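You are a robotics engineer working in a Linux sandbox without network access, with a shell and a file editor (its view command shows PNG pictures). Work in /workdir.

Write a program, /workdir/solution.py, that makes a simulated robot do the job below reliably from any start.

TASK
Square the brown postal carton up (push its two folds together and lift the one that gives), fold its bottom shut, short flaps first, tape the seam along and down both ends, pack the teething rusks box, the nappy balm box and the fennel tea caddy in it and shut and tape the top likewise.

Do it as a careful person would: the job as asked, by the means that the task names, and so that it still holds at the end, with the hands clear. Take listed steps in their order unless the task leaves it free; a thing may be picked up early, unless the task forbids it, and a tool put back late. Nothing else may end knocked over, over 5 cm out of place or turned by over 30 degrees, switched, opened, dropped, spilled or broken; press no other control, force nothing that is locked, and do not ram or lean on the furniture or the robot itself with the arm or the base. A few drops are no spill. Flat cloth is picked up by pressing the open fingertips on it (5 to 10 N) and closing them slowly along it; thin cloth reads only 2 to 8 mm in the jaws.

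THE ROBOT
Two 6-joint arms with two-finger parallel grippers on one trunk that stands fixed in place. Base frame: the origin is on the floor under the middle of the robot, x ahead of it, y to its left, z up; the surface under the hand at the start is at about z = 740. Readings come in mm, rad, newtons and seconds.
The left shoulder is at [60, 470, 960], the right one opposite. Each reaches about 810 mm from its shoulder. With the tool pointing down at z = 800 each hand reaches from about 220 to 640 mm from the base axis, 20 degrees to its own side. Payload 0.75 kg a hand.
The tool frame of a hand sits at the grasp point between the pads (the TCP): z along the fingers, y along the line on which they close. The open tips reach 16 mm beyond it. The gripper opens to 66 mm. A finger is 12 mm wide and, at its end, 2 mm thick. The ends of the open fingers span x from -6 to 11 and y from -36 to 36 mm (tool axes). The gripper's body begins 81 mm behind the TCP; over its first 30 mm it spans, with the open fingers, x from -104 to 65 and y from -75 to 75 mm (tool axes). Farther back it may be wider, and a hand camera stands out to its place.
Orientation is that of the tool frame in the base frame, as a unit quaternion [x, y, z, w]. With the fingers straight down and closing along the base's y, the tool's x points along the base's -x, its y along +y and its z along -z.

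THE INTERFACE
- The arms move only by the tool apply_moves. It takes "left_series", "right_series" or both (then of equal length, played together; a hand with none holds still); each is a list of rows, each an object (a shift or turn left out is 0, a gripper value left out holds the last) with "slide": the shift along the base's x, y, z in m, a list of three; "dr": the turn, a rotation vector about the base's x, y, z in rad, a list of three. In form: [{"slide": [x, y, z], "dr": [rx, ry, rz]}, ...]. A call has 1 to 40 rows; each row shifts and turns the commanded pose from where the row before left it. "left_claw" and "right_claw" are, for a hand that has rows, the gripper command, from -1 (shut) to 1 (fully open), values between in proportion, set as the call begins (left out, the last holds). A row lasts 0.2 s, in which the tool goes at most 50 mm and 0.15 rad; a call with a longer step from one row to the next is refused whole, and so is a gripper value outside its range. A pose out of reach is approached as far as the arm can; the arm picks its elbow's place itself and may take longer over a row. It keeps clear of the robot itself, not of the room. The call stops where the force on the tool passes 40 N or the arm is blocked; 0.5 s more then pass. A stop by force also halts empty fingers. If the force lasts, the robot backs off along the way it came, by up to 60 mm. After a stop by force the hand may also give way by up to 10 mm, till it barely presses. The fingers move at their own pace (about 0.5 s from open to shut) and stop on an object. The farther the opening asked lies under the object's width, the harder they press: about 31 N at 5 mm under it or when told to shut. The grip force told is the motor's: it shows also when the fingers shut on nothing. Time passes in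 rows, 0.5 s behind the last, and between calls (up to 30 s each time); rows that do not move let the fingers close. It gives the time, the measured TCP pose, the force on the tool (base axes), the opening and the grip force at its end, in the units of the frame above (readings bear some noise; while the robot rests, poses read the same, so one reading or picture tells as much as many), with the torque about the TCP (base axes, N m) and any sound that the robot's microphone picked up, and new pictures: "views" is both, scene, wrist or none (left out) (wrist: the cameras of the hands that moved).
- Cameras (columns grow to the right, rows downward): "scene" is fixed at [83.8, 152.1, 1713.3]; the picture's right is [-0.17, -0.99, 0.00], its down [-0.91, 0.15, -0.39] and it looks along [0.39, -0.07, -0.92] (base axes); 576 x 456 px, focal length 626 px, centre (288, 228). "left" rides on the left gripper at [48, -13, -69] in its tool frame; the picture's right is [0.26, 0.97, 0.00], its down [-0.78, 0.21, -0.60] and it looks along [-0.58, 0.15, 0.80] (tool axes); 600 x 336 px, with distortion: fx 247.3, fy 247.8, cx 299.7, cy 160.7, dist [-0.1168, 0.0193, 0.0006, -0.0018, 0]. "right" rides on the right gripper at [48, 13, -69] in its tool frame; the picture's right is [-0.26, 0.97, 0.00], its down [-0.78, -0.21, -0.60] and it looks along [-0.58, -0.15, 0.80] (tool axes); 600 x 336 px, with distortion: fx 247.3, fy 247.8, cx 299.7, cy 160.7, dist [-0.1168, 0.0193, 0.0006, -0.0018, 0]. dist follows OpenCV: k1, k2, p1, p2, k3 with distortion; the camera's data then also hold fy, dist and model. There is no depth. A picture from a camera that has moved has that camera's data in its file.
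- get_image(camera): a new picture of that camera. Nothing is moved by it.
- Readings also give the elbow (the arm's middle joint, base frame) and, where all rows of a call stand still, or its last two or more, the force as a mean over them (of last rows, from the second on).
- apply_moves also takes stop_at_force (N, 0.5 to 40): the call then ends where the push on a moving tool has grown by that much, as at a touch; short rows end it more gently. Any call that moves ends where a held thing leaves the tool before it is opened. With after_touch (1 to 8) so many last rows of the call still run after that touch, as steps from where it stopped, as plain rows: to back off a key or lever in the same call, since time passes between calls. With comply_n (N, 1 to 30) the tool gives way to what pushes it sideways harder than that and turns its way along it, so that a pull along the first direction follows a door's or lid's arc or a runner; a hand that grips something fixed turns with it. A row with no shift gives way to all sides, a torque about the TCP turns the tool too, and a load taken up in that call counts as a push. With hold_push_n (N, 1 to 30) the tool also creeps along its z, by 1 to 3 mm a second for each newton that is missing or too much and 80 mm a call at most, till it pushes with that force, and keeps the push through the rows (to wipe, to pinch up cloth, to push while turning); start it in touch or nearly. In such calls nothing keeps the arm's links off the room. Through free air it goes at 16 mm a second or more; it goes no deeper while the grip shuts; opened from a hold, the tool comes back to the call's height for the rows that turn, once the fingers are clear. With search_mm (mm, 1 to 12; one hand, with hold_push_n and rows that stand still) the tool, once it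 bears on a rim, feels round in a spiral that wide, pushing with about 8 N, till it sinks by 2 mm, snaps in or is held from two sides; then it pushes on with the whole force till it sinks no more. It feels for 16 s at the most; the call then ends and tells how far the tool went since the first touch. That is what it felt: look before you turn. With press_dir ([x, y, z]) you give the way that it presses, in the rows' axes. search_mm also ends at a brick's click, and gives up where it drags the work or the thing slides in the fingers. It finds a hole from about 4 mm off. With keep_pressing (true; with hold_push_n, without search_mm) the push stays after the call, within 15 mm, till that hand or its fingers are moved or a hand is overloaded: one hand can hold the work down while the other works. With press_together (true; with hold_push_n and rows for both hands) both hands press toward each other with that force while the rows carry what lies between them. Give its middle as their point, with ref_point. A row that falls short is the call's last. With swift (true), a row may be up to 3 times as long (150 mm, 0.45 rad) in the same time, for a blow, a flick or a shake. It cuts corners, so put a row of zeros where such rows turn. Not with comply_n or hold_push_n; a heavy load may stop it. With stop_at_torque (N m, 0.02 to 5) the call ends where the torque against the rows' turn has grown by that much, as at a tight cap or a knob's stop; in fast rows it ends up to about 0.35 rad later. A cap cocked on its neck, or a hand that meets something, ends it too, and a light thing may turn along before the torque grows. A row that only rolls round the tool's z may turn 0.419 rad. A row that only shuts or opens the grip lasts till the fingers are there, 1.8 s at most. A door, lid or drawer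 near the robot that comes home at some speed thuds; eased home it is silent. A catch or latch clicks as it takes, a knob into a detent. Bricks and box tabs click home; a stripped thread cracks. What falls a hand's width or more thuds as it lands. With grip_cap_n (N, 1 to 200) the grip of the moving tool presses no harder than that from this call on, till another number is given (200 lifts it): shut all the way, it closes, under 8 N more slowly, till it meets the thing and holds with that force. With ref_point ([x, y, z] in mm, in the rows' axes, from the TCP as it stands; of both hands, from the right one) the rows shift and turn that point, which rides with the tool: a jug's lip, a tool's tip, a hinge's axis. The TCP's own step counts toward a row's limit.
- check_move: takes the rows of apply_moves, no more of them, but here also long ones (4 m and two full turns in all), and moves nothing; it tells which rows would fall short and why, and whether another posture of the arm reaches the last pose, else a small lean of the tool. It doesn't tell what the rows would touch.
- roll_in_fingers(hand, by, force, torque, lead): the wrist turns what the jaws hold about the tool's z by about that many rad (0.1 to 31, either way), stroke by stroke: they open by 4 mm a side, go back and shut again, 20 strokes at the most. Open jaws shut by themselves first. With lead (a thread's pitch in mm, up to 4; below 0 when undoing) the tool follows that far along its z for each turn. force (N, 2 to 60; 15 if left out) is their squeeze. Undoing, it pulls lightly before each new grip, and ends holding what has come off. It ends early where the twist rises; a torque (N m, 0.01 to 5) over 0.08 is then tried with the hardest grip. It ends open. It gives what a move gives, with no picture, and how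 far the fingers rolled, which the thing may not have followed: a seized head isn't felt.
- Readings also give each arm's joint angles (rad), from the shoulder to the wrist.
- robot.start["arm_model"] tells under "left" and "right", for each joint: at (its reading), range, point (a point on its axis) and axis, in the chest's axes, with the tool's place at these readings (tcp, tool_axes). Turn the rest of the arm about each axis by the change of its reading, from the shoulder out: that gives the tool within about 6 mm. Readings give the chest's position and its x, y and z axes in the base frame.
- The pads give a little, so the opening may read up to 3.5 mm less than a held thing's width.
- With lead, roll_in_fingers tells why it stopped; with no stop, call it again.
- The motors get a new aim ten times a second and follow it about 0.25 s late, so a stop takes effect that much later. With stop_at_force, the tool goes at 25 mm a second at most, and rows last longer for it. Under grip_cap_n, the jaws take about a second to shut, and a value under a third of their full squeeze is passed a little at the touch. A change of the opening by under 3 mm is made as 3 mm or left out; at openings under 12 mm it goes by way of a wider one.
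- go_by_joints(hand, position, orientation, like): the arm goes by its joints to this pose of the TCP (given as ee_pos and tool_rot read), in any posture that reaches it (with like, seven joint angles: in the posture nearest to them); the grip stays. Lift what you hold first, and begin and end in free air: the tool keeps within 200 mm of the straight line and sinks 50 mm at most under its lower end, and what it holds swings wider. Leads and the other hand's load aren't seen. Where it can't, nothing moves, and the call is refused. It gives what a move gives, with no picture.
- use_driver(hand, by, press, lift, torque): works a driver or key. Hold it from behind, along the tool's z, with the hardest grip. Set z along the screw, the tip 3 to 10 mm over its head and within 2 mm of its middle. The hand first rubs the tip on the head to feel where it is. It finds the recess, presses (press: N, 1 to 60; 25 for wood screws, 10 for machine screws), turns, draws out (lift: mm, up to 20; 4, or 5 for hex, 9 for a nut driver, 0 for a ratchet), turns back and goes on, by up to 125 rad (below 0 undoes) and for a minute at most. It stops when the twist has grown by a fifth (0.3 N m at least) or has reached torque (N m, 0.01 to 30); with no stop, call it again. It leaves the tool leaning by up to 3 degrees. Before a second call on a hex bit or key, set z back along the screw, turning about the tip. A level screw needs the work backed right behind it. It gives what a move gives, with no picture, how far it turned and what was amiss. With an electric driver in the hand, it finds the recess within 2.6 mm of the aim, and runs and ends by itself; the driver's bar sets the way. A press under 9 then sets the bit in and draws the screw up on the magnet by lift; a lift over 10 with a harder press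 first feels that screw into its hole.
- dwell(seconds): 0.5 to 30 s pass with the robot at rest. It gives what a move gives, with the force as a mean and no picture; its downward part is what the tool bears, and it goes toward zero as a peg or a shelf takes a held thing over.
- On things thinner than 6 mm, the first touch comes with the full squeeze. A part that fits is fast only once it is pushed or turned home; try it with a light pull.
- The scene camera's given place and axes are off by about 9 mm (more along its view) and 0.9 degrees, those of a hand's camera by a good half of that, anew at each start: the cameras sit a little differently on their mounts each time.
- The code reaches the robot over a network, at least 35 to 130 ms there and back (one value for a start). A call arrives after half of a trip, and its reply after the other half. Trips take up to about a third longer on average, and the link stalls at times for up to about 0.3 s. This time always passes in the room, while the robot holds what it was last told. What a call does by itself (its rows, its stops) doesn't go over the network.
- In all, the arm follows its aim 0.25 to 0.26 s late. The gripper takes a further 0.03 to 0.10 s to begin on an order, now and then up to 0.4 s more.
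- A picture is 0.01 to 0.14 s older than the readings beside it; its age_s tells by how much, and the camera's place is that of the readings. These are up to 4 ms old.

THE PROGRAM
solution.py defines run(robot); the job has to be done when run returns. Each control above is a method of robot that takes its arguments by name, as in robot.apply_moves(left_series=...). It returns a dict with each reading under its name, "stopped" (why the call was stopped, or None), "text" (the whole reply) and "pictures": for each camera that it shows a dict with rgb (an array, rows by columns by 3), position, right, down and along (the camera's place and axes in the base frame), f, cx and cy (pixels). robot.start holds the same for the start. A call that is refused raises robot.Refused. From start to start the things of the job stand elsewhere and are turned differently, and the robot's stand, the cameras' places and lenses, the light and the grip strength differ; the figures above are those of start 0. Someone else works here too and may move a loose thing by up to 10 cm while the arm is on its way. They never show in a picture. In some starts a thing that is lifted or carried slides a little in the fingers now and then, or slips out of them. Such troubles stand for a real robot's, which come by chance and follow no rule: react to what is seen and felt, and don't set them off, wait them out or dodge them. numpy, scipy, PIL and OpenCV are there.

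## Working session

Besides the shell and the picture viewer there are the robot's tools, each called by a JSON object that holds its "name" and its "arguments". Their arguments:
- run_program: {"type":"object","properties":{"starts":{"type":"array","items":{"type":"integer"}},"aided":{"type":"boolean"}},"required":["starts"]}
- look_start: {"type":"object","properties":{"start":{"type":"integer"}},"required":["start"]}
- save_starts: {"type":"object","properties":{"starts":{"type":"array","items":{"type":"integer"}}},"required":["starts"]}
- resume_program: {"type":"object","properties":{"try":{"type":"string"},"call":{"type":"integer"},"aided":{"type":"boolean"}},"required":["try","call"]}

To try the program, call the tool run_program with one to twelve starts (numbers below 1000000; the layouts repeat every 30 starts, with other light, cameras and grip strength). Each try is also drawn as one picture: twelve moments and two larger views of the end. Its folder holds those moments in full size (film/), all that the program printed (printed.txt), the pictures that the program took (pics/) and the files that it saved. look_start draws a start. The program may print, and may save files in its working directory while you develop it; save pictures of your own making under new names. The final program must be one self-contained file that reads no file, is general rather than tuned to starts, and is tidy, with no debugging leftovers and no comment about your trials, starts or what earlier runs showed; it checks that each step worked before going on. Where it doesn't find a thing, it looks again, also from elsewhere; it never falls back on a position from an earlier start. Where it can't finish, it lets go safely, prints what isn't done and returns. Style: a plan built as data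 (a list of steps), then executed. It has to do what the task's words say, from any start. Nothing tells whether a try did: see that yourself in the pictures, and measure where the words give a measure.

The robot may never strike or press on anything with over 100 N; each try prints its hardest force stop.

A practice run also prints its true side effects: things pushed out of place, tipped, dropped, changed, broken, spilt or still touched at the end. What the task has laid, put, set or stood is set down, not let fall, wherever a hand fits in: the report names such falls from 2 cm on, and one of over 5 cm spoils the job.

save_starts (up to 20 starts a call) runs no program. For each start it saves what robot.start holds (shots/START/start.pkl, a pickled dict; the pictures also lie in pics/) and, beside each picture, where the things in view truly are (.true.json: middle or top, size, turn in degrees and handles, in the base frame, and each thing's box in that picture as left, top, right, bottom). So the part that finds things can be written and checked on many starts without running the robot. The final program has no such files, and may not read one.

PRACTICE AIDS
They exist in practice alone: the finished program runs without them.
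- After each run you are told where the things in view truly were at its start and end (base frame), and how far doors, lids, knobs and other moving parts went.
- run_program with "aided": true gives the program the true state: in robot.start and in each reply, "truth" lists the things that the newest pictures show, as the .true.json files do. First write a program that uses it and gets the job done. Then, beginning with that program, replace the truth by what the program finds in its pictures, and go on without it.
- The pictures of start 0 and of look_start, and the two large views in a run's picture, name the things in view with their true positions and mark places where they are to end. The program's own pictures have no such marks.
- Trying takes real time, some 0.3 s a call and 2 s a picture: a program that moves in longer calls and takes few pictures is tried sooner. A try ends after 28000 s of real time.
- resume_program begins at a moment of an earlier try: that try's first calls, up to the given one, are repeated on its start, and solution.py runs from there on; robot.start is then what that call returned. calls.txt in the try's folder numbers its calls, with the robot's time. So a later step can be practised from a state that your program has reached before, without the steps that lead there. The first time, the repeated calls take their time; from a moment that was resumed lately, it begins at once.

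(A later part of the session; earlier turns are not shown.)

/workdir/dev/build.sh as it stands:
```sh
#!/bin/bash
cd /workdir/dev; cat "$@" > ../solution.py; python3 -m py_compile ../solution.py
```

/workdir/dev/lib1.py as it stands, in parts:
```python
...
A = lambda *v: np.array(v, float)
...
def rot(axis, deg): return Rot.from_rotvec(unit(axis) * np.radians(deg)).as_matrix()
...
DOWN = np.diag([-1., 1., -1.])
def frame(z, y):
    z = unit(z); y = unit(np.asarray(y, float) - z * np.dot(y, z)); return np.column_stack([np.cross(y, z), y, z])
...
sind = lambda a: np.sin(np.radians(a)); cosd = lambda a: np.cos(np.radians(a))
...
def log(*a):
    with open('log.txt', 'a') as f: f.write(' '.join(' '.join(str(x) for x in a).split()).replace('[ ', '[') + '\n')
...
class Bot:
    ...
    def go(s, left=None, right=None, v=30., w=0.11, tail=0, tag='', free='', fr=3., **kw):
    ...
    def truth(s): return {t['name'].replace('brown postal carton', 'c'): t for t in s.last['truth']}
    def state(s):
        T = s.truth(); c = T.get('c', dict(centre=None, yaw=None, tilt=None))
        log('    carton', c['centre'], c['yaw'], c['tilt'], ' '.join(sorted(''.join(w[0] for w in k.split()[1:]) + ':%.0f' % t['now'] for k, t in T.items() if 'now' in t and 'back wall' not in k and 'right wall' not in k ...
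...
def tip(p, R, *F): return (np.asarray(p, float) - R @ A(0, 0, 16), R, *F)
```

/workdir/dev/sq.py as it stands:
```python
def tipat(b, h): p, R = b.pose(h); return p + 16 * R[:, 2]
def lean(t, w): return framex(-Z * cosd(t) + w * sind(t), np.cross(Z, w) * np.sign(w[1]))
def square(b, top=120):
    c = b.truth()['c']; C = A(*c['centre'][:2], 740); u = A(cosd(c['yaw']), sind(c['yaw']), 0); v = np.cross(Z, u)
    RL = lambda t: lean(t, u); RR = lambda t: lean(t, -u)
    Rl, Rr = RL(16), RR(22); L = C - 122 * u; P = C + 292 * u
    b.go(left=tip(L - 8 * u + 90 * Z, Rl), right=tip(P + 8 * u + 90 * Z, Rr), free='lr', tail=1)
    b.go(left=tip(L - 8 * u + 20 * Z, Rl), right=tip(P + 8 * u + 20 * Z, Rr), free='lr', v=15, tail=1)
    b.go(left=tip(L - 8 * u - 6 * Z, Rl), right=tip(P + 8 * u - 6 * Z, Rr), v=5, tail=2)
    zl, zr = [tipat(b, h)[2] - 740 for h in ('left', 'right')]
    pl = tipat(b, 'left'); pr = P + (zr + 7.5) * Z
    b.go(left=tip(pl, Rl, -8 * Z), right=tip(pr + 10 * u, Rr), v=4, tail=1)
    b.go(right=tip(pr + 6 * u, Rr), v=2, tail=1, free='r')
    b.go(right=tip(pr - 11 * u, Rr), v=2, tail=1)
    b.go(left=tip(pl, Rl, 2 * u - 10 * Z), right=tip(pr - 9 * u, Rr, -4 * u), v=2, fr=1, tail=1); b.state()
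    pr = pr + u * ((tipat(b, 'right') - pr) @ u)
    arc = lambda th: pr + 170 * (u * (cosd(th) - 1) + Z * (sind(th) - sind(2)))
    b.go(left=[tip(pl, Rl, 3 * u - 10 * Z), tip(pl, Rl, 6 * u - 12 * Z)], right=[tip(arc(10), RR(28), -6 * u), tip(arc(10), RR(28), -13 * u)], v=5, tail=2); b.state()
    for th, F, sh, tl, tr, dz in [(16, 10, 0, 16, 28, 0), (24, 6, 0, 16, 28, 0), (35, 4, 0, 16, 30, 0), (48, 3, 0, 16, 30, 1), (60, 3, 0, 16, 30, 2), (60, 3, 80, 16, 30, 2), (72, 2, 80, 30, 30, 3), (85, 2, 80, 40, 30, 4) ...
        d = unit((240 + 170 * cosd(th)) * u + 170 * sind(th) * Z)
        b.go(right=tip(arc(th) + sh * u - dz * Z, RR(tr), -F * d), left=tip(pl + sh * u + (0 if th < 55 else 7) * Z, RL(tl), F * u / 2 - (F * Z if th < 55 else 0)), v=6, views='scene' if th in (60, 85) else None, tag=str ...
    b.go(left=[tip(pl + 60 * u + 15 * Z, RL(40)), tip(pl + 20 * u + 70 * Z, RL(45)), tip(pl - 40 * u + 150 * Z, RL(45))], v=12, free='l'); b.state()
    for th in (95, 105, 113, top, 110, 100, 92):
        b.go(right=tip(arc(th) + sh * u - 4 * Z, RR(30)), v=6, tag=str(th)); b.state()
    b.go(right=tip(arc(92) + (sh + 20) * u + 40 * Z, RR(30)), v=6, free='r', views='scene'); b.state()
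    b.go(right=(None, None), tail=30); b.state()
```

{"name": "resume_program", "arguments": {"try": "runs/019_start5", "call": 22, "aided": true}}

```text
start 5: the program ran to its end; ended at 192 s after 66 calls; force stops 0; side effects: parcel tray was pushed out of place; picture: runs/020_start5/film.png
truly, at the start (base frame, mm): brown postal carton middle [446.0, 0.0, 742.0], turned -89.0 degrees; teething rusks box middle [556.0, 310.0, 779.0], turned -95.0 degrees; brown postal carton inside top [401.0, -1.0, 828.0], turned -89.0 degrees; nappy balm box middle [382.0, 325.0, 761.0], turned -91.0 degrees; fennel tea caddy middle [469.0, 317.0, 780.0], turned -95.0 degrees; brown postal carton front bottom flap middle [352.0, -2.0, 742.0], turned to 0.0 degrees (shut 90.0, open 0.0); brown postal carton left bottom flap middle [355.0, 33.0, 749.0], turned to 0.0 degrees (shut 90.0, open 0.0); brown postal carton back bottom flap middle [356.0, -172.0, 752.0], turned to 0.0 degrees (shut 90.0, open 0.0); brown postal carton left wall middle [445.0, 35.0, 749.0], turned to 2.0 degrees (shut 90.0, open 0.0); brown postal carton back wall middle [450.0, -170.0, 752.0], turned to 178.0 degrees (shut 90.0, open 0.0); brown postal carton left top flap middle [535.0, 38.0, 749.0], turned to 0.0 degrees (shut 90.0, open 0.0); brown postal carton front top flap middle [540.0, 3.0, 742.0], turned to 0.0 degrees (shut 90.0, open 0.0); brown postal carton back top flap middle [544.0, -167.0, 752.0], turned to 0.0 degrees (shut 90.0, open 0.0); cream goods tray middle [471.0, 317.0, 747.0], turned -95.0 degrees
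truly, at the end (base frame, mm): brown postal carton middle [450.0, 208.0, 742.0], turned -91.0 degrees; teething rusks box middle [554.0, 406.0, 779.0], turned -92.0 degrees; brown postal carton inside top [405.0, 209.0, 828.0], turned -91.0 degrees; nappy balm box middle [379.0, 410.0, 761.0], turned -87.0 degrees; fennel tea caddy middle [467.0, 409.0, 780.0], turned -91.0 degrees; brown postal carton back wall middle [447.0, 86.0, 864.0], turned to 136.1 degrees (shut 90.0, open 0.0); brown postal carton left wall middle [451.0, 268.0, 804.0], turned to 43.9 degrees (shut 90.0, open 0.0); brown postal carton back bottom flap middle [353.0, 88.0, 863.0], turned to 0.0 degrees (shut 90.0, open 0.0); brown postal carton back top flap middle [541.0, 84.0, 863.0], turned to 0.0 degrees (shut 90.0, open 0.0); brown postal carton left bottom flap middle [362.0, 271.0, 804.0], turned to -0.0 degrees (shut 90.0, open 0.0); brown postal carton left top flap middle [541.0, 266.0, 803.0], turned to 1.2 degrees (shut 90.0, open 0.0); brown postal carton front bottom flap middle [356.0, 211.0, 742.0], turned to 0.4 degrees (shut 90.0, open 0.0); brown postal carton right wall middle [446.0, 26.0, 801.0], turned to 43.9 degrees (shut 90.0, open 0.0); brown postal carton front top flap middle [544.0, 206.0, 742.0], turned to 0.8 degrees (shut 90.0, open 0.0); brown postal carton right bottom flap middle [356.0, 28.0, 801.0], turned to 0.0 degrees (shut 90.0, open 0.0); brown postal carton right top flap middle [536.0, 24.0, 801.0], turned to 0.0 degrees (shut 90.0, open 0.0)
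truly, parts that move: brown postal carton front bottom flap turns from 90 (shut) to 0 (open) degrees: 0 at the start, 0 to 0.4 on the way, 0.4 at the end; brown postal carton left bottom flap turns from 90 (shut) to 0 (open) degrees: 0 at the start, 0 to 0 on the way, -0 at the end; brown postal carton back bottom flap turns from 90 (shut) to 0 (open) degrees: 0 at the start, 0 to 0 on the way, 0 at the end; brown postal carton left wall turns from 90 (shut) to 0 (open) degrees: 2 at the start, 2 to 123.6 on the way, 43.9 at the end; brown postal carton back wall turns from 90 (shut) to 0 (open) degrees: 178 at the start, 56.4 to 178 on the way, 136.1 at the end; brown postal carton left top flap turns from 90 (shut) to 0 (open) degrees: 0 at the start, 0 to 2.7 on the way, 1.2 at the end; brown postal carton front top flap turns from 90 (shut) to 0 (open) degrees: 0 at the start, 0 to 1.4 on the way, 0.8 at the end; brown postal carton back top flap turns from 90 (shut) to 0 (open) degrees: 0 at the start, 0 to 0 on the way, 0 at the end
```

```bash
cd /workdir; dev/L
```

```text
held 60 s
carton [455.0, -48.0, 742.0] -90.0 0 lw:54
carton [455.0, -48.0, 742.0] -90.0 0 lw:46
top 140
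carton [465.0, 26.0, 742.0] -90.0 0 lw:103
100
carton [458.0, 41.0, 742.0] -92.0 0 lw:72
90
carton [458.0, 41.0, 742.0] -92.0 0 lw:72
80
carton [458.0, 41.0, 742.0] -92.0 0 lw:72
70
carton [458.0, 41.0, 742.0] -92.0 0 lw:72
top 155
carton [464.0, 80.0, 742.0] -89.0 0 lw:83
105
carton [455.0, 83.0, 742.0] -92.0 0 lw:72
95
carton [455.0, 83.0, 742.0] -92.0 0 lw:72
85
carton [455.0, 83.0, 742.0] -92.0 0 lw:72
75
carton [455.0, 83.0, 742.0] -92.0 0 lw:72
top 168
carton [450.0, 208.0, 742.0] -91.0 0 lw:44
108
carton [450.0, 208.0, 742.0] -91.0 0 lw:44
98
carton [450.0, 208.0, 742.0] -91.0 0 lw:44
88
carton [450.0, 208.0, 742.0] -91.0 0 lw:44
78
carton [450.0, 208.0, 742.0] -91.0 0 lw:44
```

```bash
cd /workdir; cat > dev/m.py <<'E'
def cycle(b, top, hold):
    T = b.truth(); c = T['c']; th0 = T['c left wall']['now']; C = A(*c['centre'][:2], 740); u = A(cosd(c['yaw']), sind(c['yaw']), 0)
    L = C - 126 * u; H = C + 122 * u + 4 * Z; arc = lambda th: H + 170 * (u * cosd(th) + Z * sind(th)); R = lean(30, -u); Rl = lean(42, u)
    b.go(left=tip(L - 20 * u + 120 * Z, Rl), right=tip(arc(th0) + 30 * u + 30 * Z, R), free='lr')
    b.go(left=tip(L - 10 * u + 20 * Z, Rl), right=tip(arc(th0) + 15 * u, R), v=12, free='lr')
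    b.go(left=tip(L + 4 * Z, Rl), right=tip(arc(th0) - 2 * u, R), v=4)
    b.go(right=[tip(arc(th) - 2 * Z, R) for th in np.linspace(th0, 86, 5)], v=6); b.state()
    b.go(left=[tip(L - 20 * u + 15 * Z, Rl), tip(L - 60 * u + 70 * Z, Rl), tip(L - 180 * u + 200 * Z, Rl)], v=15, free='l')
    b.go(right=[tip(arc(th) - 3 * Z, R) for th in np.linspace(90, top, 8)], v=6); b.state()
    for k in range(hold // 30): b.r.dwell(seconds=30)
    b.go(right=[tip(arc(th) - 2 * Z, R) for th in np.linspace(top, 92, 8)] + [tip(arc(92) + 20 * u + 40 * Z, R)], v=6, views='scene', tail=5); log('after', top, hold); b.state()
def run(robot):
    b = Bot(robot); b.quiet = 1; b.go(right=(None, None), views='scene')
    for top, hold in [(120, 0), (120, 60), (140, 0), (155, 0)]: cycle(b, top, hold)
E
dev/build.sh lib1.py sq.py m.py
```

```text
(no output)
```

{"name": "resume_program", "arguments": {"try": "runs/019_start5", "call": 27, "aided": true}}

```text
start 5: the program ran to its end; ended at 238 s after 33 calls; force stops 0; side effects: none; picture: runs/021_start5/film.png
truly, at the start (base frame, mm): brown postal carton middle [446.0, 0.0, 742.0], turned -89.0 degrees; teething rusks box middle [556.0, 310.0, 779.0], turned -95.0 degrees; brown postal carton inside top [401.0, -1.0, 828.0], turned -89.0 degrees; nappy balm box middle [382.0, 325.0, 761.0], turned -91.0 degrees; fennel tea caddy middle [469.0, 317.0, 780.0], turned -95.0 degrees; brown postal carton front bottom flap middle [352.0, -2.0, 742.0], turned to 0.0 degrees (shut 90.0, open 0.0); brown postal carton left bottom flap middle [355.0, 33.0, 749.0], turned to 0.0 degrees (shut 90.0, open 0.0); brown postal carton back bottom flap middle [356.0, -172.0, 752.0], turned to 0.0 degrees (shut 90.0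, open 0.0); brown postal carton left wall middle [445.0, 35.0, 749.0], turned to 2.0 degrees (shut 90.0, open 0.0); brown postal carton back wall middle [450.0, -170.0, 752.0], turned to 178.0 degrees (shut 90.0, open 0.0); brown postal carton left top flap middle [535.0, 38.0, 749.0], turned to 0.0 degrees (shut 90.0, open 0.0); brown postal carton front top flap middle [540.0, 3.0, 742.0], turned to 0.0 degrees (shut 90.0, open 0.0); brown postal carton back top flap middle [544.0, -167.0, 752.0], turned to 0.0 degrees (shut 90.0, open 0.0); cream goods tray middle [471.0, 317.0, 747.0], turned -95.0 degrees
truly, at the end (base frame, mm): brown postal carton middle [449.0, -32.0, 742.0], turned -88.0 degrees; teething rusks box middle [556.0, 310.0, 779.0], turned -95.0 degrees; brown postal carton inside top [405.0, -33.0, 828.0], turned -88.0 degrees; nappy balm box middle [382.0, 325.0, 761.0], turned -91.0 degrees; fennel tea caddy middle [469.0, 317.0, 780.0], turned -95.0 degrees; brown postal carton back wall middle [455.0, -171.0, 843.0], turned to 145.0 degrees (shut 90.0, open 0.0); brown postal carton back top flap middle [549.0, -167.0, 843.0], turned to 0.0 degrees (shut 90.0, open 0.0); brown postal carton back bottom flap middle [361.0, -174.0, 843.0], turned to 0.0 degrees (shut 90.0, open 0.0); cream goods tray middle [471.0, 317.0, 747.0], turned -95.0 degrees; brown postal carton left wall middle [447.0, 20.0, 794.0], turned to 35.0 degrees (shut 90.0, open 0.0); brown postal carton left top flap middle [537.0, 23.0, 794.0], turned to 0.0 degrees (shut 90.0, open 0.0); brown postal carton left bottom flap middle [357.0, 16.0, 794.0], turned to 0.0 degrees (shut 90.0, open 0.0); brown postal carton front top flap middle [543.0, -28.0, 742.0], turned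 to 0.1 degrees (shut 90.0, open 0.0); brown postal carton front bottom flap middle [356.0, -35.0, 742.0], turned to 0.0 degrees (shut 90.0, open 0.0); red tape gun middle [534.0, -415.0, 769.0], turned 15.0 degrees; postal carton leaflet middle [802.0, -68.0, 873.0], turned -76.0 degrees
truly, parts that move: brown postal carton front bottom flap turns from 90 (shut) to 0 (open) degrees: 0 at the start, 0 to 0 on the way, 0 at the end; brown postal carton left bottom flap turns from 90 (shut) to 0 (open) degrees: 0 at the start, 0 to 0 on the way, 0 at the end; brown postal carton back bottom flap turns from 90 (shut) to 0 (open) degrees: 0 at the start, 0 to 0 on the way, 0 at the end; brown postal carton left wall turns from 90 (shut) to 0 (open) degrees: 2 at the start, 2 to 119.9 on the way, 35 at the end; brown postal carton back wall turns from 90 (shut) to 0 (open) degrees: 178 at the start, 60.1 to 178 on the way, 145 at the end; brown postal carton left top flap turns from 90 (shut) to 0 (open) degrees: 0 at the start, 0 to 0 on the way, 0 at the end; brown postal carton front top flap turns from 90 (shut) to 0 (open) degrees: 0 at the start, 0 to 0.1 on the way, 0.1 at the end; brown postal carton back top flap turns from 90 (shut) to 0 (open) degrees: 0 at the start, 0 to 0 on the way, 0 at the end
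```

```bash
cd /workdir; dev/L
```

```text
carton [450.0, -63.0, 742.0] -89.0 0 lw:52
carton [450.0, -63.0, 742.0] -89.0 0 lw:52
after 120 0
carton [450.0, -63.0, 742.0] -89.0 0 lw:52
carton [450.0, -62.0, 742.0] -89.0 0 lw:52
carton [450.0, -62.0, 742.0] -89.0 0 lw:52
after 120 60
carton [450.0, -62.0, 742.0] -89.0 0 lw:52
carton [450.0, -62.0, 742.0] -89.0 0 lw:52
carton [450.0, -32.0, 742.0] -88.0 0 lw:39
after 140 0
carton [449.0, -32.0, 742.0] -88.0 0 lw:39
carton [449.0, -32.0, 742.0] -88.0 0 lw:39
carton [449.0, -32.0, 742.0] -88.0 0 lw:36
after 155 0
carton [449.0, -32.0, 742.0] -88.0 0 lw:35
```

```bash
cd /workdir; sed -i 's/H = C + 122 \* u + 4 \* Z/H = C + 122 * u - 3 * Z/; s/tip(arc(th0) - 2 \* u, R), v=4/tip(arc(th0) - 4 * u, R), v=4/' dev/m.py; dev/build.sh lib1.py sq.py m.py
```

```text
(no output)
```

{"name": "resume_program", "arguments": {"try": "runs/019_start5", "call": 27, "aided": true}}

```text
start 5: the program crashed; ended at 217 s after 30 calls; force stops 2, the hardest at 40 N; side effects: none; picture: runs/022_start5/film.png
truly, at the start (base frame, mm): brown postal carton middle [446.0, 0.0, 742.0], turned -89.0 degrees; teething rusks box middle [556.0, 310.0, 779.0], turned -95.0 degrees; brown postal carton inside top [401.0, -1.0, 828.0], turned -89.0 degrees; nappy balm box middle [382.0, 325.0, 761.0], turned -91.0 degrees; fennel tea caddy middle [469.0, 317.0, 780.0], turned -95.0 degrees; brown postal carton front bottom flap middle [352.0, -2.0, 742.0], turned to 0.0 degrees (shut 90.0, open 0.0); brown postal carton left bottom flap middle [355.0, 33.0, 749.0], turned to 0.0 degrees (shut 90.0, open 0.0); brown postal carton back bottom flap middle [356.0, -172.0, 752.0], turned to 0.0 degrees (shut 90.0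, open 0.0); brown postal carton left wall middle [445.0, 35.0, 749.0], turned to 2.0 degrees (shut 90.0, open 0.0); brown postal carton back wall middle [450.0, -170.0, 752.0], turned to 178.0 degrees (shut 90.0, open 0.0); brown postal carton left top flap middle [535.0, 38.0, 749.0], turned to 0.0 degrees (shut 90.0, open 0.0); brown postal carton front top flap middle [540.0, 3.0, 742.0], turned to 0.0 degrees (shut 90.0, open 0.0); brown postal carton back top flap middle [544.0, -167.0, 752.0], turned to 0.0 degrees (shut 90.0, open 0.0); cream goods tray middle [471.0, 317.0, 747.0], turned -95.0 degrees
truly, at the end (base frame, mm): brown postal carton middle [450.0, 114.0, 742.0], turned -94.0 degrees; teething rusks box middle [556.0, 309.0, 779.0], turned -95.0 degrees; brown postal carton inside top [405.0, 117.0, 828.0], turned -94.0 degrees; nappy balm box middle [382.0, 325.0, 761.0], turned -91.0 degrees; fennel tea caddy middle [471.0, 357.0, 780.0], turned -96.0 degrees; brown postal carton back wall middle [444.0, 22.0, 889.0], turned to 122.6 degrees (shut 90.0, open 0.0); brown postal carton back top flap middle [537.0, 16.0, 889.0], turned to 0.0 degrees (shut 90.0, open 0.0); brown postal carton back bottom flap middle [350.0, 29.0, 889.0], turned to 0.0 degrees (shut 90.0, open 0.0); brown postal carton right wall middle [439.0, -53.0, 814.0], turned to 57.4 degrees (shut 90.0, open 0.0); brown postal carton right bottom flap middle [349.0, -47.0, 814.0], turned to -0.0 degrees (shut 90.0, open 0.0); cream goods tray middle [472.0, 317.0, 747.0], turned -95.0 degrees; brown postal carton left wall middle [455.0, 189.0, 816.0], turned to 57.4 degrees (shut 90.0, open 0.0); brown postal carton front top flap middle [543.0, 108.0, 742.0], turned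 to 0.1 degrees (shut 90.0, open 0.0); brown postal carton front bottom flap middle [356.0, 120.0, 742.0], turned to 0.0 degrees (shut 90.0, open 0.0); brown postal carton left top flap middle [544.0, 183.0, 816.0], turned to 1.0 degrees (shut 90.0, open 0.0); brown postal carton left bottom flap middle [365.0, 195.0, 816.0], turned to 0.0 degrees (shut 90.0, open 0.0)
truly, parts that move: brown postal carton front bottom flap turns from 90 (shut) to 0 (open) degrees: 0 at the start, 0 to 0 on the way, 0 at the end; brown postal carton left bottom flap turns from 90 (shut) to 0 (open) degrees: 0 at the start, 0 to 0 on the way, 0 at the end; brown postal carton back bottom flap turns from 90 (shut) to 0 (open) degrees: 0 at the start, 0 to 0 on the way, 0 at the end; brown postal carton left wall turns from 90 (shut) to 0 (open) degrees: 2 at the start, 2 to 119.7 on the way, 57.4 at the end; brown postal carton back wall turns from 90 (shut) to 0 (open) degrees: 178 at the start, 60.3 to 178 on the way, 122.6 at the end; brown postal carton left top flap turns from 90 (shut) to 0 (open) degrees: 0 at the start, 0 to 1 on the way, 1 at the end; brown postal carton front top flap turns from 90 (shut) to 0 (open) degrees: 0 at the start, 0 to 0.1 on the way, 0.1 at the end; brown postal carton back top flap turns from 90 (shut) to 0 (open) degrees: 0 at the start, 0 to 0 on the way, 0 at the end
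Traceback (most recent call last):
  File "solution.py", line 159, in run
    for top, hold in [(120, 0), (120, 60), (140, 0), (155, 0)]: cycle(b, top, hold)
                                                                ~~~~~^^^^^^^^^^^^^^
  File "solution.py", line 154, in cycle
    b.go(right=[tip(arc(th) - 3 * Z, R) for th in np.linspace(90, top, 8)], v=6); b.state()
    ~~~~^^^^^^^^^^^^^^^^^^^^^^^^^^^^^^^^^^^^^^^^^^^^^^^^^^^^^^^^^^^^^^^^^^^^^^^^
  File "solution.py", line 84, in go
    if q1 is None: log('!! reach', tag, h, p); raise RuntimeError('reach ' + tag)
                                               ^^^^^^^^^^^^^^^^^^^^^^^^^^^^^^^^^^
RuntimeError: reach
```

```bash
cd /workdir; dev/L
```

```text
carton [452.0, -61.0, 742.0] -88.0 0 lw:85
carton [452.0, -60.0, 742.0] -88.0 0 lw:120
after 120 0
carton [452.0, -58.0, 742.0] -88.0 0 lw:57
carton [452.0, -57.0, 742.0] -88.0 0 lw:86
carton [451.0, 11.0, 742.0] -89.0 0 lw:96
after 120 60
carton [452.0, 14.0, 742.0] -89.0 0 lw:57
carton [453.0, 17.0, 742.0] -88.0 0 lw:84
carton [449.0, 111.0, 742.0] -94.0 0 lw:107
after 140 0
carton [450.0, 114.0, 742.0] -94.0 0 lw:57
STOP stopped in row 9 (left hand): the force on the tool passed its limit at 40 N (the readings are from after the stop); the commanded pose is now the measured one
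STOP stopped in row 12 (left hand): the force on the tool passed its limit at 40 N (the readings are from after the stop); the commanded pose is now the measured one
carton [450.0, 114.0, 742.0] -94.0 0 lw:57
!! reach right [448.7 94.9 876. ]
```

```bash
cd /workdir; cat > dev/m.py <<'E'
def run(robot):
    b = Bot(robot); b.quiet = 1; u = A(cosd(-89), sind(-89), 0); p = tipat(b, 'right')
    H = p - 170 * (u * cosd(120) + Z * sind(120)); arc = lambda th: H + 170 * (u * cosd(th) + Z * sind(th)); R = lean(30, -u)
    b.go(right=tip(arc(120) - 2 * Z, R), views='scene'); b.state()
    for top in (135, 150, 165):
        b.go(right=[tip(arc(th) - 2 * Z, R) for th in np.linspace(120, top, 6)], v=8); log('top', top); b.state()
        if top == 165: b.go(right=(None, None), views='scene')
        b.go(right=[tip(arc(th) - 2 * Z, R) for th in np.linspace(top, 120, 6)], v=8); b.state()
    for th in (110, 100, 90): b.go(right=tip(arc(th), R), v=6); log(th); b.state()
    b.go(right=tip(arc(90) + 20 * u + 40 * Z, R), v=6, views='scene'); b.state()
    b.go(right=(None, None), tail=39); b.state()
E
dev/build.sh lib1.py sq.py m.py
```

```text
(no output)
```

{"name": "resume_program", "arguments": {"try": "runs/019_start5", "call": 22, "aided": true}}

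```text
start 5: the program ran to its end; ended at 84 s after 13 calls; force stops 2, the hardest at 40 N; side effects: none; picture: runs/023_start5/film.png
truly, at the start (base frame, mm): brown postal carton middle [446.0, 0.0, 742.0], turned -89.0 degrees; teething rusks box middle [556.0, 310.0, 779.0], turned -95.0 degrees; brown postal carton inside top [401.0, -1.0, 828.0], turned -89.0 degrees; nappy balm box middle [382.0, 325.0, 761.0], turned -91.0 degrees; fennel tea caddy middle [469.0, 317.0, 780.0], turned -95.0 degrees; brown postal carton front bottom flap middle [352.0, -2.0, 742.0], turned to 0.0 degrees (shut 90.0, open 0.0); brown postal carton left bottom flap middle [355.0, 33.0, 749.0], turned to 0.0 degrees (shut 90.0, open 0.0); brown postal carton back bottom flap middle [356.0, -172.0, 752.0], turned to 0.0 degrees (shut 90.0, open 0.0); brown postal carton left wall middle [445.0, 35.0, 749.0], turned to 2.0 degrees (shut 90.0, open 0.0); brown postal carton back wall middle [450.0, -170.0, 752.0], turned to 178.0 degrees (shut 90.0, open 0.0); brown postal carton left top flap middle [535.0, 38.0, 749.0], turned to 0.0 degrees (shut 90.0, open 0.0); brown postal carton front top flap middle [540.0, 3.0, 742.0], turned to 0.0 degrees (shut 90.0, open 0.0); brown postal carton back top flap middle [544.0, -167.0, 752.0], turned to 0.0 degrees (shut 90.0, open 0.0); cream goods tray middle [471.0, 317.0, 747.0], turned -95.0 degrees
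truly, at the end (base frame, mm): brown postal carton middle [406.0, -94.0, 742.0], turned -77.0 degrees; teething rusks box middle [556.0, 310.0, 779.0], turned -95.0 degrees; nappy balm box middle [382.0, 325.0, 761.0], turned -91.0 degrees; fennel tea caddy middle [469.0, 317.0, 780.0], turned -95.0 degrees; brown postal carton back wall middle [413.0, -122.0, 913.0], turned to 99.6 degrees (shut 90.0, open 0.0); brown postal carton back top flap middle [504.0, -100.0, 913.0], turned to 0.1 degrees (shut 90.0, open 0.0); brown postal carton right wall middle [438.0, -227.0, 827.0], turned to 80.4 degrees (shut 90.0, open 0.0); brown postal carton back bottom flap middle [321.0, -144.0, 913.0], turned to 0.1 degrees (shut 90.0, open 0.0); brown postal carton right top flap middle [525.0, -206.0, 827.0], turned to -0.0 degrees (shut 90.0, open 0.0); brown postal carton left top flap middle [468.0, 31.0, 828.0], turned to -0.0 degrees (shut 90.0, open 0.0); brown postal carton right bottom flap middle [350.0, -247.0, 827.0], turned to -0.0 degrees (shut 90.0, open 0.0); brown postal carton left wall middle [381.0, 10.0, 828.0], turned to 80.4 degrees (shut 90.0, open 0.0); cream goods tray middle [471.0, 317.0, 747.0], turned -95.0 degrees; brown postal carton left bottom flap middle [294.0, -10.0, 828.0], turned to -0.0 degrees (shut 90.0, open 0.0); brown postal carton front top flap middle [497.0, -72.0, 742.0], turned to 0.1 degrees (shut 90.0, open 0.0); brown postal carton front bottom flap middle [315.0, -116.0, 742.0], turned to 0.9 degrees (shut 90.0, open 0.0)
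truly, parts that move: brown postal carton front bottom flap turns from 90 (shut) to 0 (open) degrees: 0 at the start, 0 to 0.9 on the way, 0.9 at the end; brown postal carton left bottom flap turns from 90 (shut) to 0 (open) degrees: 0 at the start, 0 to 0 on the way, -0 at the end; brown postal carton back bottom flap turns from 90 (shut) to 0 (open) degrees: 0 at the start, 0 to 0.1 on the way, 0.1 at the end; brown postal carton left wall turns from 90 (shut) to 0 (open) degrees: 2 at the start, 2 to 135.1 on the way, 80.4 at the end; brown postal carton back wall turns from 90 (shut) to 0 (open) degrees: 178 at the start, 45 to 178 on the way, 99.6 at the end; brown postal carton left top flap turns from 90 (shut) to 0 (open) degrees: 0 at the start, 0 to 0 on the way, -0 at the end; brown postal carton front top flap turns from 90 (shut) to 0 (open) degrees: 0 at the start, 0 to 0.1 on the way, 0.1 at the end; brown postal carton back top flap turns from 90 (shut) to 0 (open) degrees: 0 at the start, 0 to 0.1 on the way, 0.1 at the end
```

```bash
cd /workdir; dev/L
```

```text
carton [450.0, -64.0, 742.0] -89.0 0 lw:121
top 135
carton [451.0, -70.0, 742.0] -89.0 0 lw:135
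carton [452.0, -80.0, 742.0] -90.0 0 lw:126
top 150
carton [454.0, -46.0, 742.0] -93.0 0 lw:135
carton [427.0, -78.0, 742.0] -93.0 0 lw:126
STOP stopped in row 18 (right hand): the force on the tool passed its limit at 40 N (the readings are from after the stop); the commanded pose is now the measured one
top 165
carton [452.0, -33.0, 742.0] -91.0 0 lw:135
STOP stopped in row 12 (right hand): the force on the tool passed its limit at 40 N (the readings are from after the stop); the commanded pose is now the measured one
carton [459.0, -20.0, 742.0] -90.0 0 lw:135
110
carton [433.0, -53.0, 747.0] -85.0 3 lw:106
100
carton [416.0, -41.0, 745.0] -82.0 2 lw:90
90
carton [412.0, -57.0, 747.0] -81.0 2 lw:84
carton [406.0, -94.0, 742.0] -77.0 0 lw:80
carton [406.0, -94.0, 742.0] -77.0 0 lw:80
```

```bash
cd /workdir
python3 - <<'E'
s=open('/workdir/dev/sq.py').read()
a=s.index("    b.go(left=[tip(pl + 60 * u")
s=s[:a]+'''    zt = tipat(b, 'right')[2] - arc(85)[2]
    b.go(left=[tip(pl + 60 * u + 15 * Z, RL(40)), tip(pl + 20 * u + 70 * Z, RL(45)), tip(pl - 80 * u + 200 * Z, RL(45))], v=15, free='l'); b.state()
    b.go(right=[tip(arc(th) + sh * u + (zt - dz) * Z, RR(30)) for th, dz in [(90, 5), (97, 5), (105, 4), (113, 3), (120, 1), (127, 0), (132, 0)]], v=6, tail=2); b.state()
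    for k in range(2): b.r.dwell(seconds=30)
    b.go(right=[tip(arc(th) + sh * u + (zt - dz) * Z, RR(30)) for th, dz in [(125, 0), (115, 1), (105, 2), (97, 2), (91, 1)]], v=6); b.state()
    b.go(right=tip(arc(90) + (sh + 20) * u + 40 * Z, RR(30)), v=6, free='r', views='scene'); b.state()
def hands(G, R, half, tilt, F, yawl=0, yawr=0):
    """G, R: clamp centre and frame (x = left-to-right axis, y = finger line)."""
    n, f = R[:, 0], R[:, 1]
    return tip(G - half * n, rot(f, tilt + yawl) @ frame(n, f), F * n), tip(G + half * n, rot(f, -tilt + yawr) @ frame(-n, -f), -F * n)
def both(b, W, **kw): return b.go(left=[w[0] for w in W], right=[w[1] for w in W], **kw)
def stand(b):
    T = b.truth(); c = T['c']; th = T['c left wall']['now']; u = A(cosd(c['yaw']), sind(c['yaw']), 0); v = np.cross(Z, u); R = np.column_stack([u, v, Z])
    G = A(*c['centre'][:2], 740) + 120 * (u * cosd(th) + Z * sind(th))
    both(b, [hands(G + 120 * Z, R, 165, 35, 0), hands(G, R, 140, 25, 0)], left_claw=.6, right_claw=.6, free='lr', tail=1)
    both(b, [hands(G, R, 124, 25, 0), hands(G, R, 124, 25, 5)], v=4, fr=1, tail=1); b.state()
    both(b, [hands(G + 30 * Z, R, 124, 20, 5), hands(G + 90 * Z, R, 124, 0, 5)], v=10, views='scene'); b.state()
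    E = A(G[0], G[1], 740 + 136.5) + 35 * v; R2 = rot(u, -90) @ R
    both(b, [hands(G + 90 * Z + 35 * v * k / 6, rot(u, -15 * k) @ R, 124, 0, 5) for k in range(1, 7)], views='scene'); b.state()
    both(b, [hands(E + 20 * Z, R2, 124, 0, 5)], v=10); b.state()
    both(b, [hands(E - 2 * Z, R2, 124, 0, 5)], v=4); b.state()
    both(b, [hands(E, R2, 124, 0, 0), hands(E, R2, 140, 0, 0)], v=5, fr=1); b.state()
    both(b, [hands(E + 40 * Z, R2, 165, 0, 0), hands(E + 180 * Z, R2, 200, 0, 0)], free='lr', views='scene'); b.state()
'''
open('/workdir/dev/sq.py','w').write(s)
E
cat > dev/m.py <<'E'
def run(robot):
    b = Bot(robot); b.quiet = 1
    b.go(left=([330, 350, 1000], DOWN), right=([330, -330, 950], DOWN), views='scene', left_claw=-1, right_claw=-1, free='lr')
    square(b); b.quiet = 0; b.more = 1; stand(b)
E
dev/build.sh lib1.py sq.py m.py
```

```text
(no output)
```

{"name": "run_program", "arguments": {"starts": [5], "aided": true}}

```text
start 5: the program ran to its end; ended at 134 s after 31 calls; force stops 0; side effects: none; picture: runs/024_start5/film.png
truly, at the start (base frame, mm): brown postal carton middle [446.0, 0.0, 742.0], turned -89.0 degrees; teething rusks box middle [556.0, 310.0, 779.0], turned -95.0 degrees; brown postal carton inside top [401.0, -1.0, 828.0], turned -89.0 degrees; nappy balm box middle [382.0, 325.0, 761.0], turned -91.0 degrees; fennel tea caddy middle [469.0, 317.0, 780.0], turned -95.0 degrees; brown postal carton front bottom flap middle [352.0, -2.0, 742.0], turned to 0.0 degrees (shut 90.0, open 0.0); brown postal carton left bottom flap middle [355.0, 33.0, 749.0], turned to 0.0 degrees (shut 90.0, open 0.0); brown postal carton back bottom flap middle [356.0, -172.0, 752.0], turned to 0.0 degrees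 (shut 90.0, open 0.0); brown postal carton left wall middle [445.0, 35.0, 749.0], turned to 2.0 degrees (shut 90.0, open 0.0); brown postal carton back wall middle [450.0, -170.0, 752.0], turned to 178.0 degrees (shut 90.0, open 0.0); brown postal carton left top flap middle [535.0, 38.0, 749.0], turned to 0.0 degrees (shut 90.0, open 0.0); brown postal carton front top flap middle [540.0, 3.0, 742.0], turned to 0.0 degrees (shut 90.0, open 0.0); brown postal carton back top flap middle [544.0, -167.0, 752.0], turned to 0.0 degrees (shut 90.0, open 0.0); cream goods tray middle [471.0, 317.0, 747.0], turned -95.0 degrees
truly, at the end (base frame, mm): brown postal carton middle [445.0, -64.0, 742.0], turned -91.0 degrees; teething rusks box middle [556.0, 310.0, 779.0], turned -95.0 degrees; brown postal carton inside top [400.0, -63.0, 828.0], turned -91.0 degrees; nappy balm box middle [382.0, 325.0, 761.0], turned -91.0 degrees; fennel tea caddy middle [469.0, 317.0, 780.0], turned -95.0 degrees; brown postal carton left wall middle [446.0, 40.0, 827.0], turned to 77.6 degrees (shut 90.0, open 0.0); brown postal carton left top flap middle [536.0, 39.0, 827.0], turned to -0.0 degrees (shut 90.0, open 0.0); brown postal carton back top flap middle [538.0, -101.0, 911.0], turned to 0.0 degrees (shut 90.0, open 0.0); brown postal carton back wall middle [444.0, -100.0, 912.0], turned to 102.4 degrees (shut 90.0, open 0.0); brown postal carton right top flap middle [533.0, -205.0, 826.0], turned to 0.0 degrees (shut 90.0, open 0.0); brown postal carton right wall middle [443.0, -204.0, 826.0], turned to 77.6 degrees (shut 90.0, open 0.0); brown postal carton left bottom flap middle [356.0, 41.0, 827.0], turned to -0.0 degrees (shut 90.0, open 0.0); brown postal carton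 back bottom flap middle [351.0, -99.0, 911.0], turned to 0.0 degrees (shut 90.0, open 0.0); brown postal carton right bottom flap middle [353.0, -203.0, 826.0], turned to 0.0 degrees (shut 90.0, open 0.0); red tape gun middle [534.0, -415.0, 769.0], turned 15.0 degrees; cream goods tray middle [471.0, 317.0, 747.0], turned -95.0 degrees
truly, parts that move: brown postal carton front bottom flap turns from 90 (shut) to 0 (open) degrees: 0 at the start, 0 to 1.3 on the way, 1.3 at the end; brown postal carton left bottom flap turns from 90 (shut) to 0 (open) degrees: 0 at the start, 0 to 0 on the way, -0 at the end; brown postal carton back bottom flap turns from 90 (shut) to 0 (open) degrees: 0 at the start, 0 to 0 on the way, 0 at the end; brown postal carton left wall turns from 90 (shut) to 0 (open) degrees: 2 at the start, 2 to 131.3 on the way, 77.6 at the end; brown postal carton back wall turns from 90 (shut) to 0 (open) degrees: 178 at the start, 48.7 to 178 on the way, 102.4 at the end; brown postal carton left top flap turns from 90 (shut) to 0 (open) degrees: 0 at the start, 0 to 0 on the way, -0 at the end; brown postal carton front top flap turns from 90 (shut) to 0 (open) degrees: 0 at the start, 0 to 0 on the way, 0 at the end; brown postal carton back top flap turns from 90 (shut) to 0 (open) degrees: 0 at the start, 0 to 0 on the way, 0 at the end
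```

```bash
cd /workdir; dev/L 10
```

```text
carton [451.0, -63.0, 743.0] -90.0 1 lw:84
carton [450.0, -63.0, 742.0] -89.0 0 lw:83
carton [450.0, -62.0, 742.0] -89.0 0 lw:130
carton [450.0, -68.0, 742.0] -90.0 0 lw:92
carton [450.0, -68.0, 742.0] -90.0 0 lw:86
22 l [450 79 870] e [0.3 0.3 3.8] 0.5 F [-1 1 4] w 52.8 q [28 37 97 90 53 -129]
22 r [449 -231 867] e [-0.7 0.1 0.7] 0.4 F [-5 -1 4] w 53.2 q [8 31 110 80 66 -137]
23 l [455 64 870] e [4.9 1.8 3.7] 0.9 F [-4 10 3] w 52.8 q [30 39 94 91 52 -127]
23 r [452 -216 871] e [2.2 -1. 4.7] 1.0 F [-9 -8 2] w 53.0 q [10 32 109 82 65 -137]
carton [447.0, -67.0, 742.0] -92.0 0 lw:85
24 l [448 62 948] e [-2. -1.8 -1.4] 0.6 F [-2 4 3] w 52.8 q [28 37 98 110 70 -138]
24 r [449 -215 951] e [-0.6 1.5 1.3] 0.5 F [1 -2 3] w 53.2 q [8 31 110 96 85 -142]
carton [448.0, -74.0, 802.0] -91.0 3 lw:85
25 l [482 61 950] e [-2.6 -2.4 -0.1] 0.5 F [-10 9 3] w 53.0 q [26 42 89 108 71 -44]
25 r [484 -214 953] e [-0.9 1.9 3.1] 0.4 F [-8 -4 2] w 53.2 q [8 35 101 95 85 -47]
carton [471.0, -68.0, 776.0] -91.0 12 lw:81
26 l [486 62 903] e [0.9 -1.7 6.7] 1.2 F [-8 8 8] w 52.2 q [26 49 87 110 73 -50]
26 r [487 -217 901] e [2.2 -0.8 4.7] 0.3 F [-8 -6 6] w 52.8 q [7 43 100 96 86 -53]
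carton [445.0, -64.0, 742.0] -91.0 0 lw:83
27 l [487 62 881] e [1.7 -1.8 6.6] 1.3 F [-6 8 7] w 52.4 q [26 52 86 111 74 -51]
27 r [488 -217 880] e [2.7 -0.9 5.7] 0.5 F [-8 -5 6] w 52.8 q [7 46 99 96 86 -56]
carton [445.0, -64.0, 742.0] -91.0 0 lw:82
28 l [486 80 870] e [0.9 -0. -6.3] 0.7 F [10 -5 -9] w 52.8 q [24 52 88 109 75 -52]
28 r [487 -232 878] e [1.9 -0.2 1.5] 0.2 F [8 1 -5] w 53.2 q [5 46 99 94 87 -56]
carton [445.0, -64.0, 742.0] -91.0 0 lw:78
29 l [487 142 1052] e [1.8 1.8 -4. ] 0.3 F [2 -1 -6] w 52.8 q [17 26 94 99 76 -31]
29 r [487 -292 1056] e [1.8 0.6 -0.2] 0.2 F [1 1 -5] w 53.2 q [-3 23 99 88 92 -31]
carton [445.0, -64.0, 742.0] -91.0 0 lw:78
```

View /workdir/runs/024_start5/film.png

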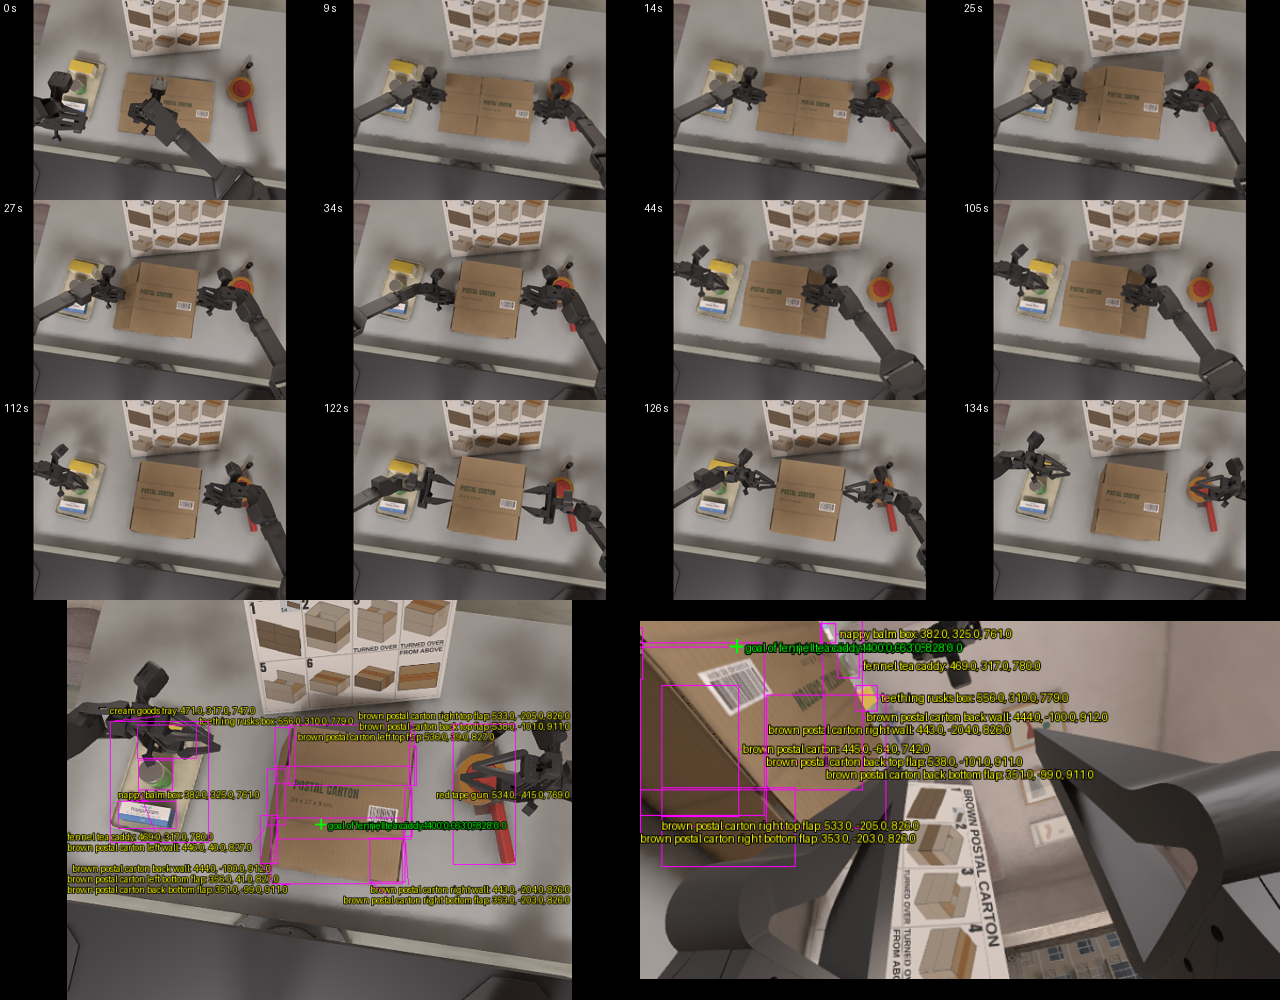

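```bash
cd /workdir; python3 - <<'E'
s=open('/workdir/dev/sq.py').read()
a=s.index("def stand(b)")
s=s[:a]+s[a:].replace(", 5)",", 12)")
open('/workdir/dev/sq.py','w').write(s)
E
cat > dev/m.py <<'E'
def run(robot):
    b = Bot(robot); b.go(right=(None, None), tail=38, views='scene'); b.state()
    stand(b)
E
dev/build.sh lib1.py sq.py m.py
```

```text
(no output)
```

{"name": "resume_program", "arguments": {"try": "runs/024_start5", "call": 23, "aided": true}}

```text
start 5: the program ran to its end; ended at 146 s after 9 calls; force stops 0; side effects: none; picture: runs/025_start5/film.png
truly, at the start (base frame, mm): brown postal carton middle [446.0, 0.0, 742.0], turned -89.0 degrees; teething rusks box middle [556.0, 310.0, 779.0], turned -95.0 degrees; brown postal carton inside top [401.0, -1.0, 828.0], turned -89.0 degrees; nappy balm box middle [382.0, 325.0, 761.0], turned -91.0 degrees; fennel tea caddy middle [469.0, 317.0, 780.0], turned -95.0 degrees; brown postal carton front bottom flap middle [352.0, -2.0, 742.0], turned to 0.0 degrees (shut 90.0, open 0.0); brown postal carton left bottom flap middle [355.0, 33.0, 749.0], turned to 0.0 degrees (shut 90.0, open 0.0); brown postal carton back bottom flap middle [356.0, -172.0, 752.0], turned to 0.0 degrees (shut 90.0, open 0.0); brown postal carton left wall middle [445.0, 35.0, 749.0], turned to 2.0 degrees (shut 90.0, open 0.0); brown postal carton back wall middle [450.0, -170.0, 752.0], turned to 178.0 degrees (shut 90.0, open 0.0); brown postal carton left top flap middle [535.0, 38.0, 749.0], turned to 0.0 degrees (shut 90.0, open 0.0); brown postal carton front top flap middle [540.0, 3.0, 742.0], turned to 0.0 degrees (shut 90.0, open 0.0); brown postal carton back top flap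 middle [544.0, -167.0, 752.0], turned to 0.0 degrees (shut 90.0, open 0.0); cream goods tray middle [471.0, 317.0, 747.0], turned -95.0 degrees
truly, at the end (base frame, mm): brown postal carton middle [450.0, 49.0, 742.0], turned -87.0 degrees; teething rusks box middle [556.0, 310.0, 779.0], turned -95.0 degrees; brown postal carton inside top [405.0, 47.0, 828.0], turned -87.0 degrees; nappy balm box middle [382.0, 325.0, 761.0], turned -91.0 degrees; fennel tea caddy middle [469.0, 317.0, 780.0], turned -95.0 degrees; brown postal carton left wall middle [446.0, 108.0, 803.0], turned to 43.0 degrees (shut 90.0, open 0.0); brown postal carton left top flap middle [536.0, 114.0, 803.0], turned to -0.0 degrees (shut 90.0, open 0.0); brown postal carton left bottom flap middle [356.0, 103.0, 803.0], turned to -0.0 degrees (shut 90.0, open 0.0); brown postal carton back wall middle [457.0, -75.0, 862.0], turned to 137.0 degrees (shut 90.0, open 0.0); brown postal carton back top flap middle [550.0, -69.0, 861.0], turned to 0.2 degrees (shut 90.0, open 0.0); brown postal carton right wall middle [460.0, -134.0, 800.0], turned to 43.0 degrees (shut 90.0, open 0.0); brown postal carton back bottom flap middle [363.0, -80.0, 861.0], turned to 0.2 degrees (shut 90.0, open 0.0); brown postal carton right top flap middle [550.0, -129.0, 800.0], turned to 0.0 degrees (shut 90.0, open 0.0); red tape gun middle [534.0, -415.0, 769.0], turned 15.0 degrees; brown postal carton front top flap middle [543.0, 55.0, 742.0], turned to 0.7 degrees (shut 90.0, open 0.0); brown postal carton right bottom flap middle [370.0, -139.0, 800.0], turned to 0.0 degrees (shut 90.0, open 0.0)
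truly, parts that move: brown postal carton front bottom flap turns from 90 (shut) to 0 (open) degrees: 0 at the start, 0 to 0.3 on the way, 0.3 at the end; brown postal carton left bottom flap turns from 90 (shut) to 0 (open) degrees: 0 at the start, 0 to 0 on the way, -0 at the end; brown postal carton back bottom flap turns from 90 (shut) to 0 (open) degrees: 0 at the start, 0 to 0.2 on the way, 0.2 at the end; brown postal carton left wall turns from 90 (shut) to 0 (open) degrees: 2 at the start, 2 to 131.3 on the way, 43 at the end; brown postal carton back wall turns from 90 (shut) to 0 (open) degrees: 178 at the start, 48.7 to 178 on the way, 137 at the end; brown postal carton left top flap turns from 90 (shut) to 0 (open) degrees: 0 at the start, 0 to 0 on the way, -0 at the end; brown postal carton front top flap turns from 90 (shut) to 0 (open) degrees: 0 at the start, 0 to 0.7 on the way, 0.7 at the end; brown postal carton back top flap turns from 90 (shut) to 0 (open) degrees: 0 at the start, 0 to 0.2 on the way, 0.2 at the end
```

```bash
cd /workdir; dev/L
```

```text
1 r [451 -216 964] e [0.8 0. 3.4] 0.5 F [2 2 -4]
carton [450.0, -68.0, 742.0] -90.0 0 lw:86
2 l [450 80 867] e [-0.1 1.2 0.3] 0.1 F [-5 3 4]
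2 r [452 -232 876] e [1.5 -1.3 9.1] 1.1 F [-2 0 2]
3 l [433 37 878] e [-17.3 -24.9 11.2] 3.1 F [-3 3 0]
3 r [441 -194 875] e [-8.9 21.2 8.4] 2.9 F [-4 -3 0]
carton [447.0, -47.0, 786.0] -92.0 22 lw:47
4 l [426 40 952] e [-23.7 -24.3 2.5] 3.4 F [0 0 3]
4 r [436 -195 953] e [-14.2 21.5 3.4] 3.1 F [1 1 3]
carton [454.0, -40.0, 742.0] -89.0 0 lw:76
5 l [458 36 954] e [-26.7 -27.8 4.7] 3.8 F [-6 4 3]
5 r [469 -190 954] e [-16.1 26.2 3.8] 3.2 F [-8 -2 2]
carton [454.0, -40.0, 742.0] -89.0 0 lw:76
6 l [460 35 902] e [-25.2 -28.4 5.6] 3.5 F [-8 4 5]
6 r [472 -193 902] e [-12.9 23.3 5.9] 2.8 F [-7 -2 5]
carton [452.0, 28.0, 742.0] -88.0 0 lw:46
7 l [460 36 881] e [-24.8 -28.1 6.1] 3.4 F [-8 4 4]
7 r [473 -193 880] e [-11.8 23.3 5.5] 2.8 F [-7 -2 7]
carton [448.0, 47.0, 742.0] -87.0 0 lw:36
8 l [485 79 872] e [-0.2 -0.6 -4.2] 0.5 F [9 -6 -9]
8 r [486 -233 877] e [0.7 -0.4 0.2] 0.8 F [9 2 -8]
carton [450.0, 49.0, 742.0] -87.0 0 lw:41
9 l [487 140 1053] e [2.2 -0.2 -3.1] 0.7 F [2 -2 -6]
9 r [486 -293 1055] e [0.6 -0.4 -1.1] 0.6 F [2 0 -5]
carton [450.0, 49.0, 742.0] -87.0 0 lw:43
```

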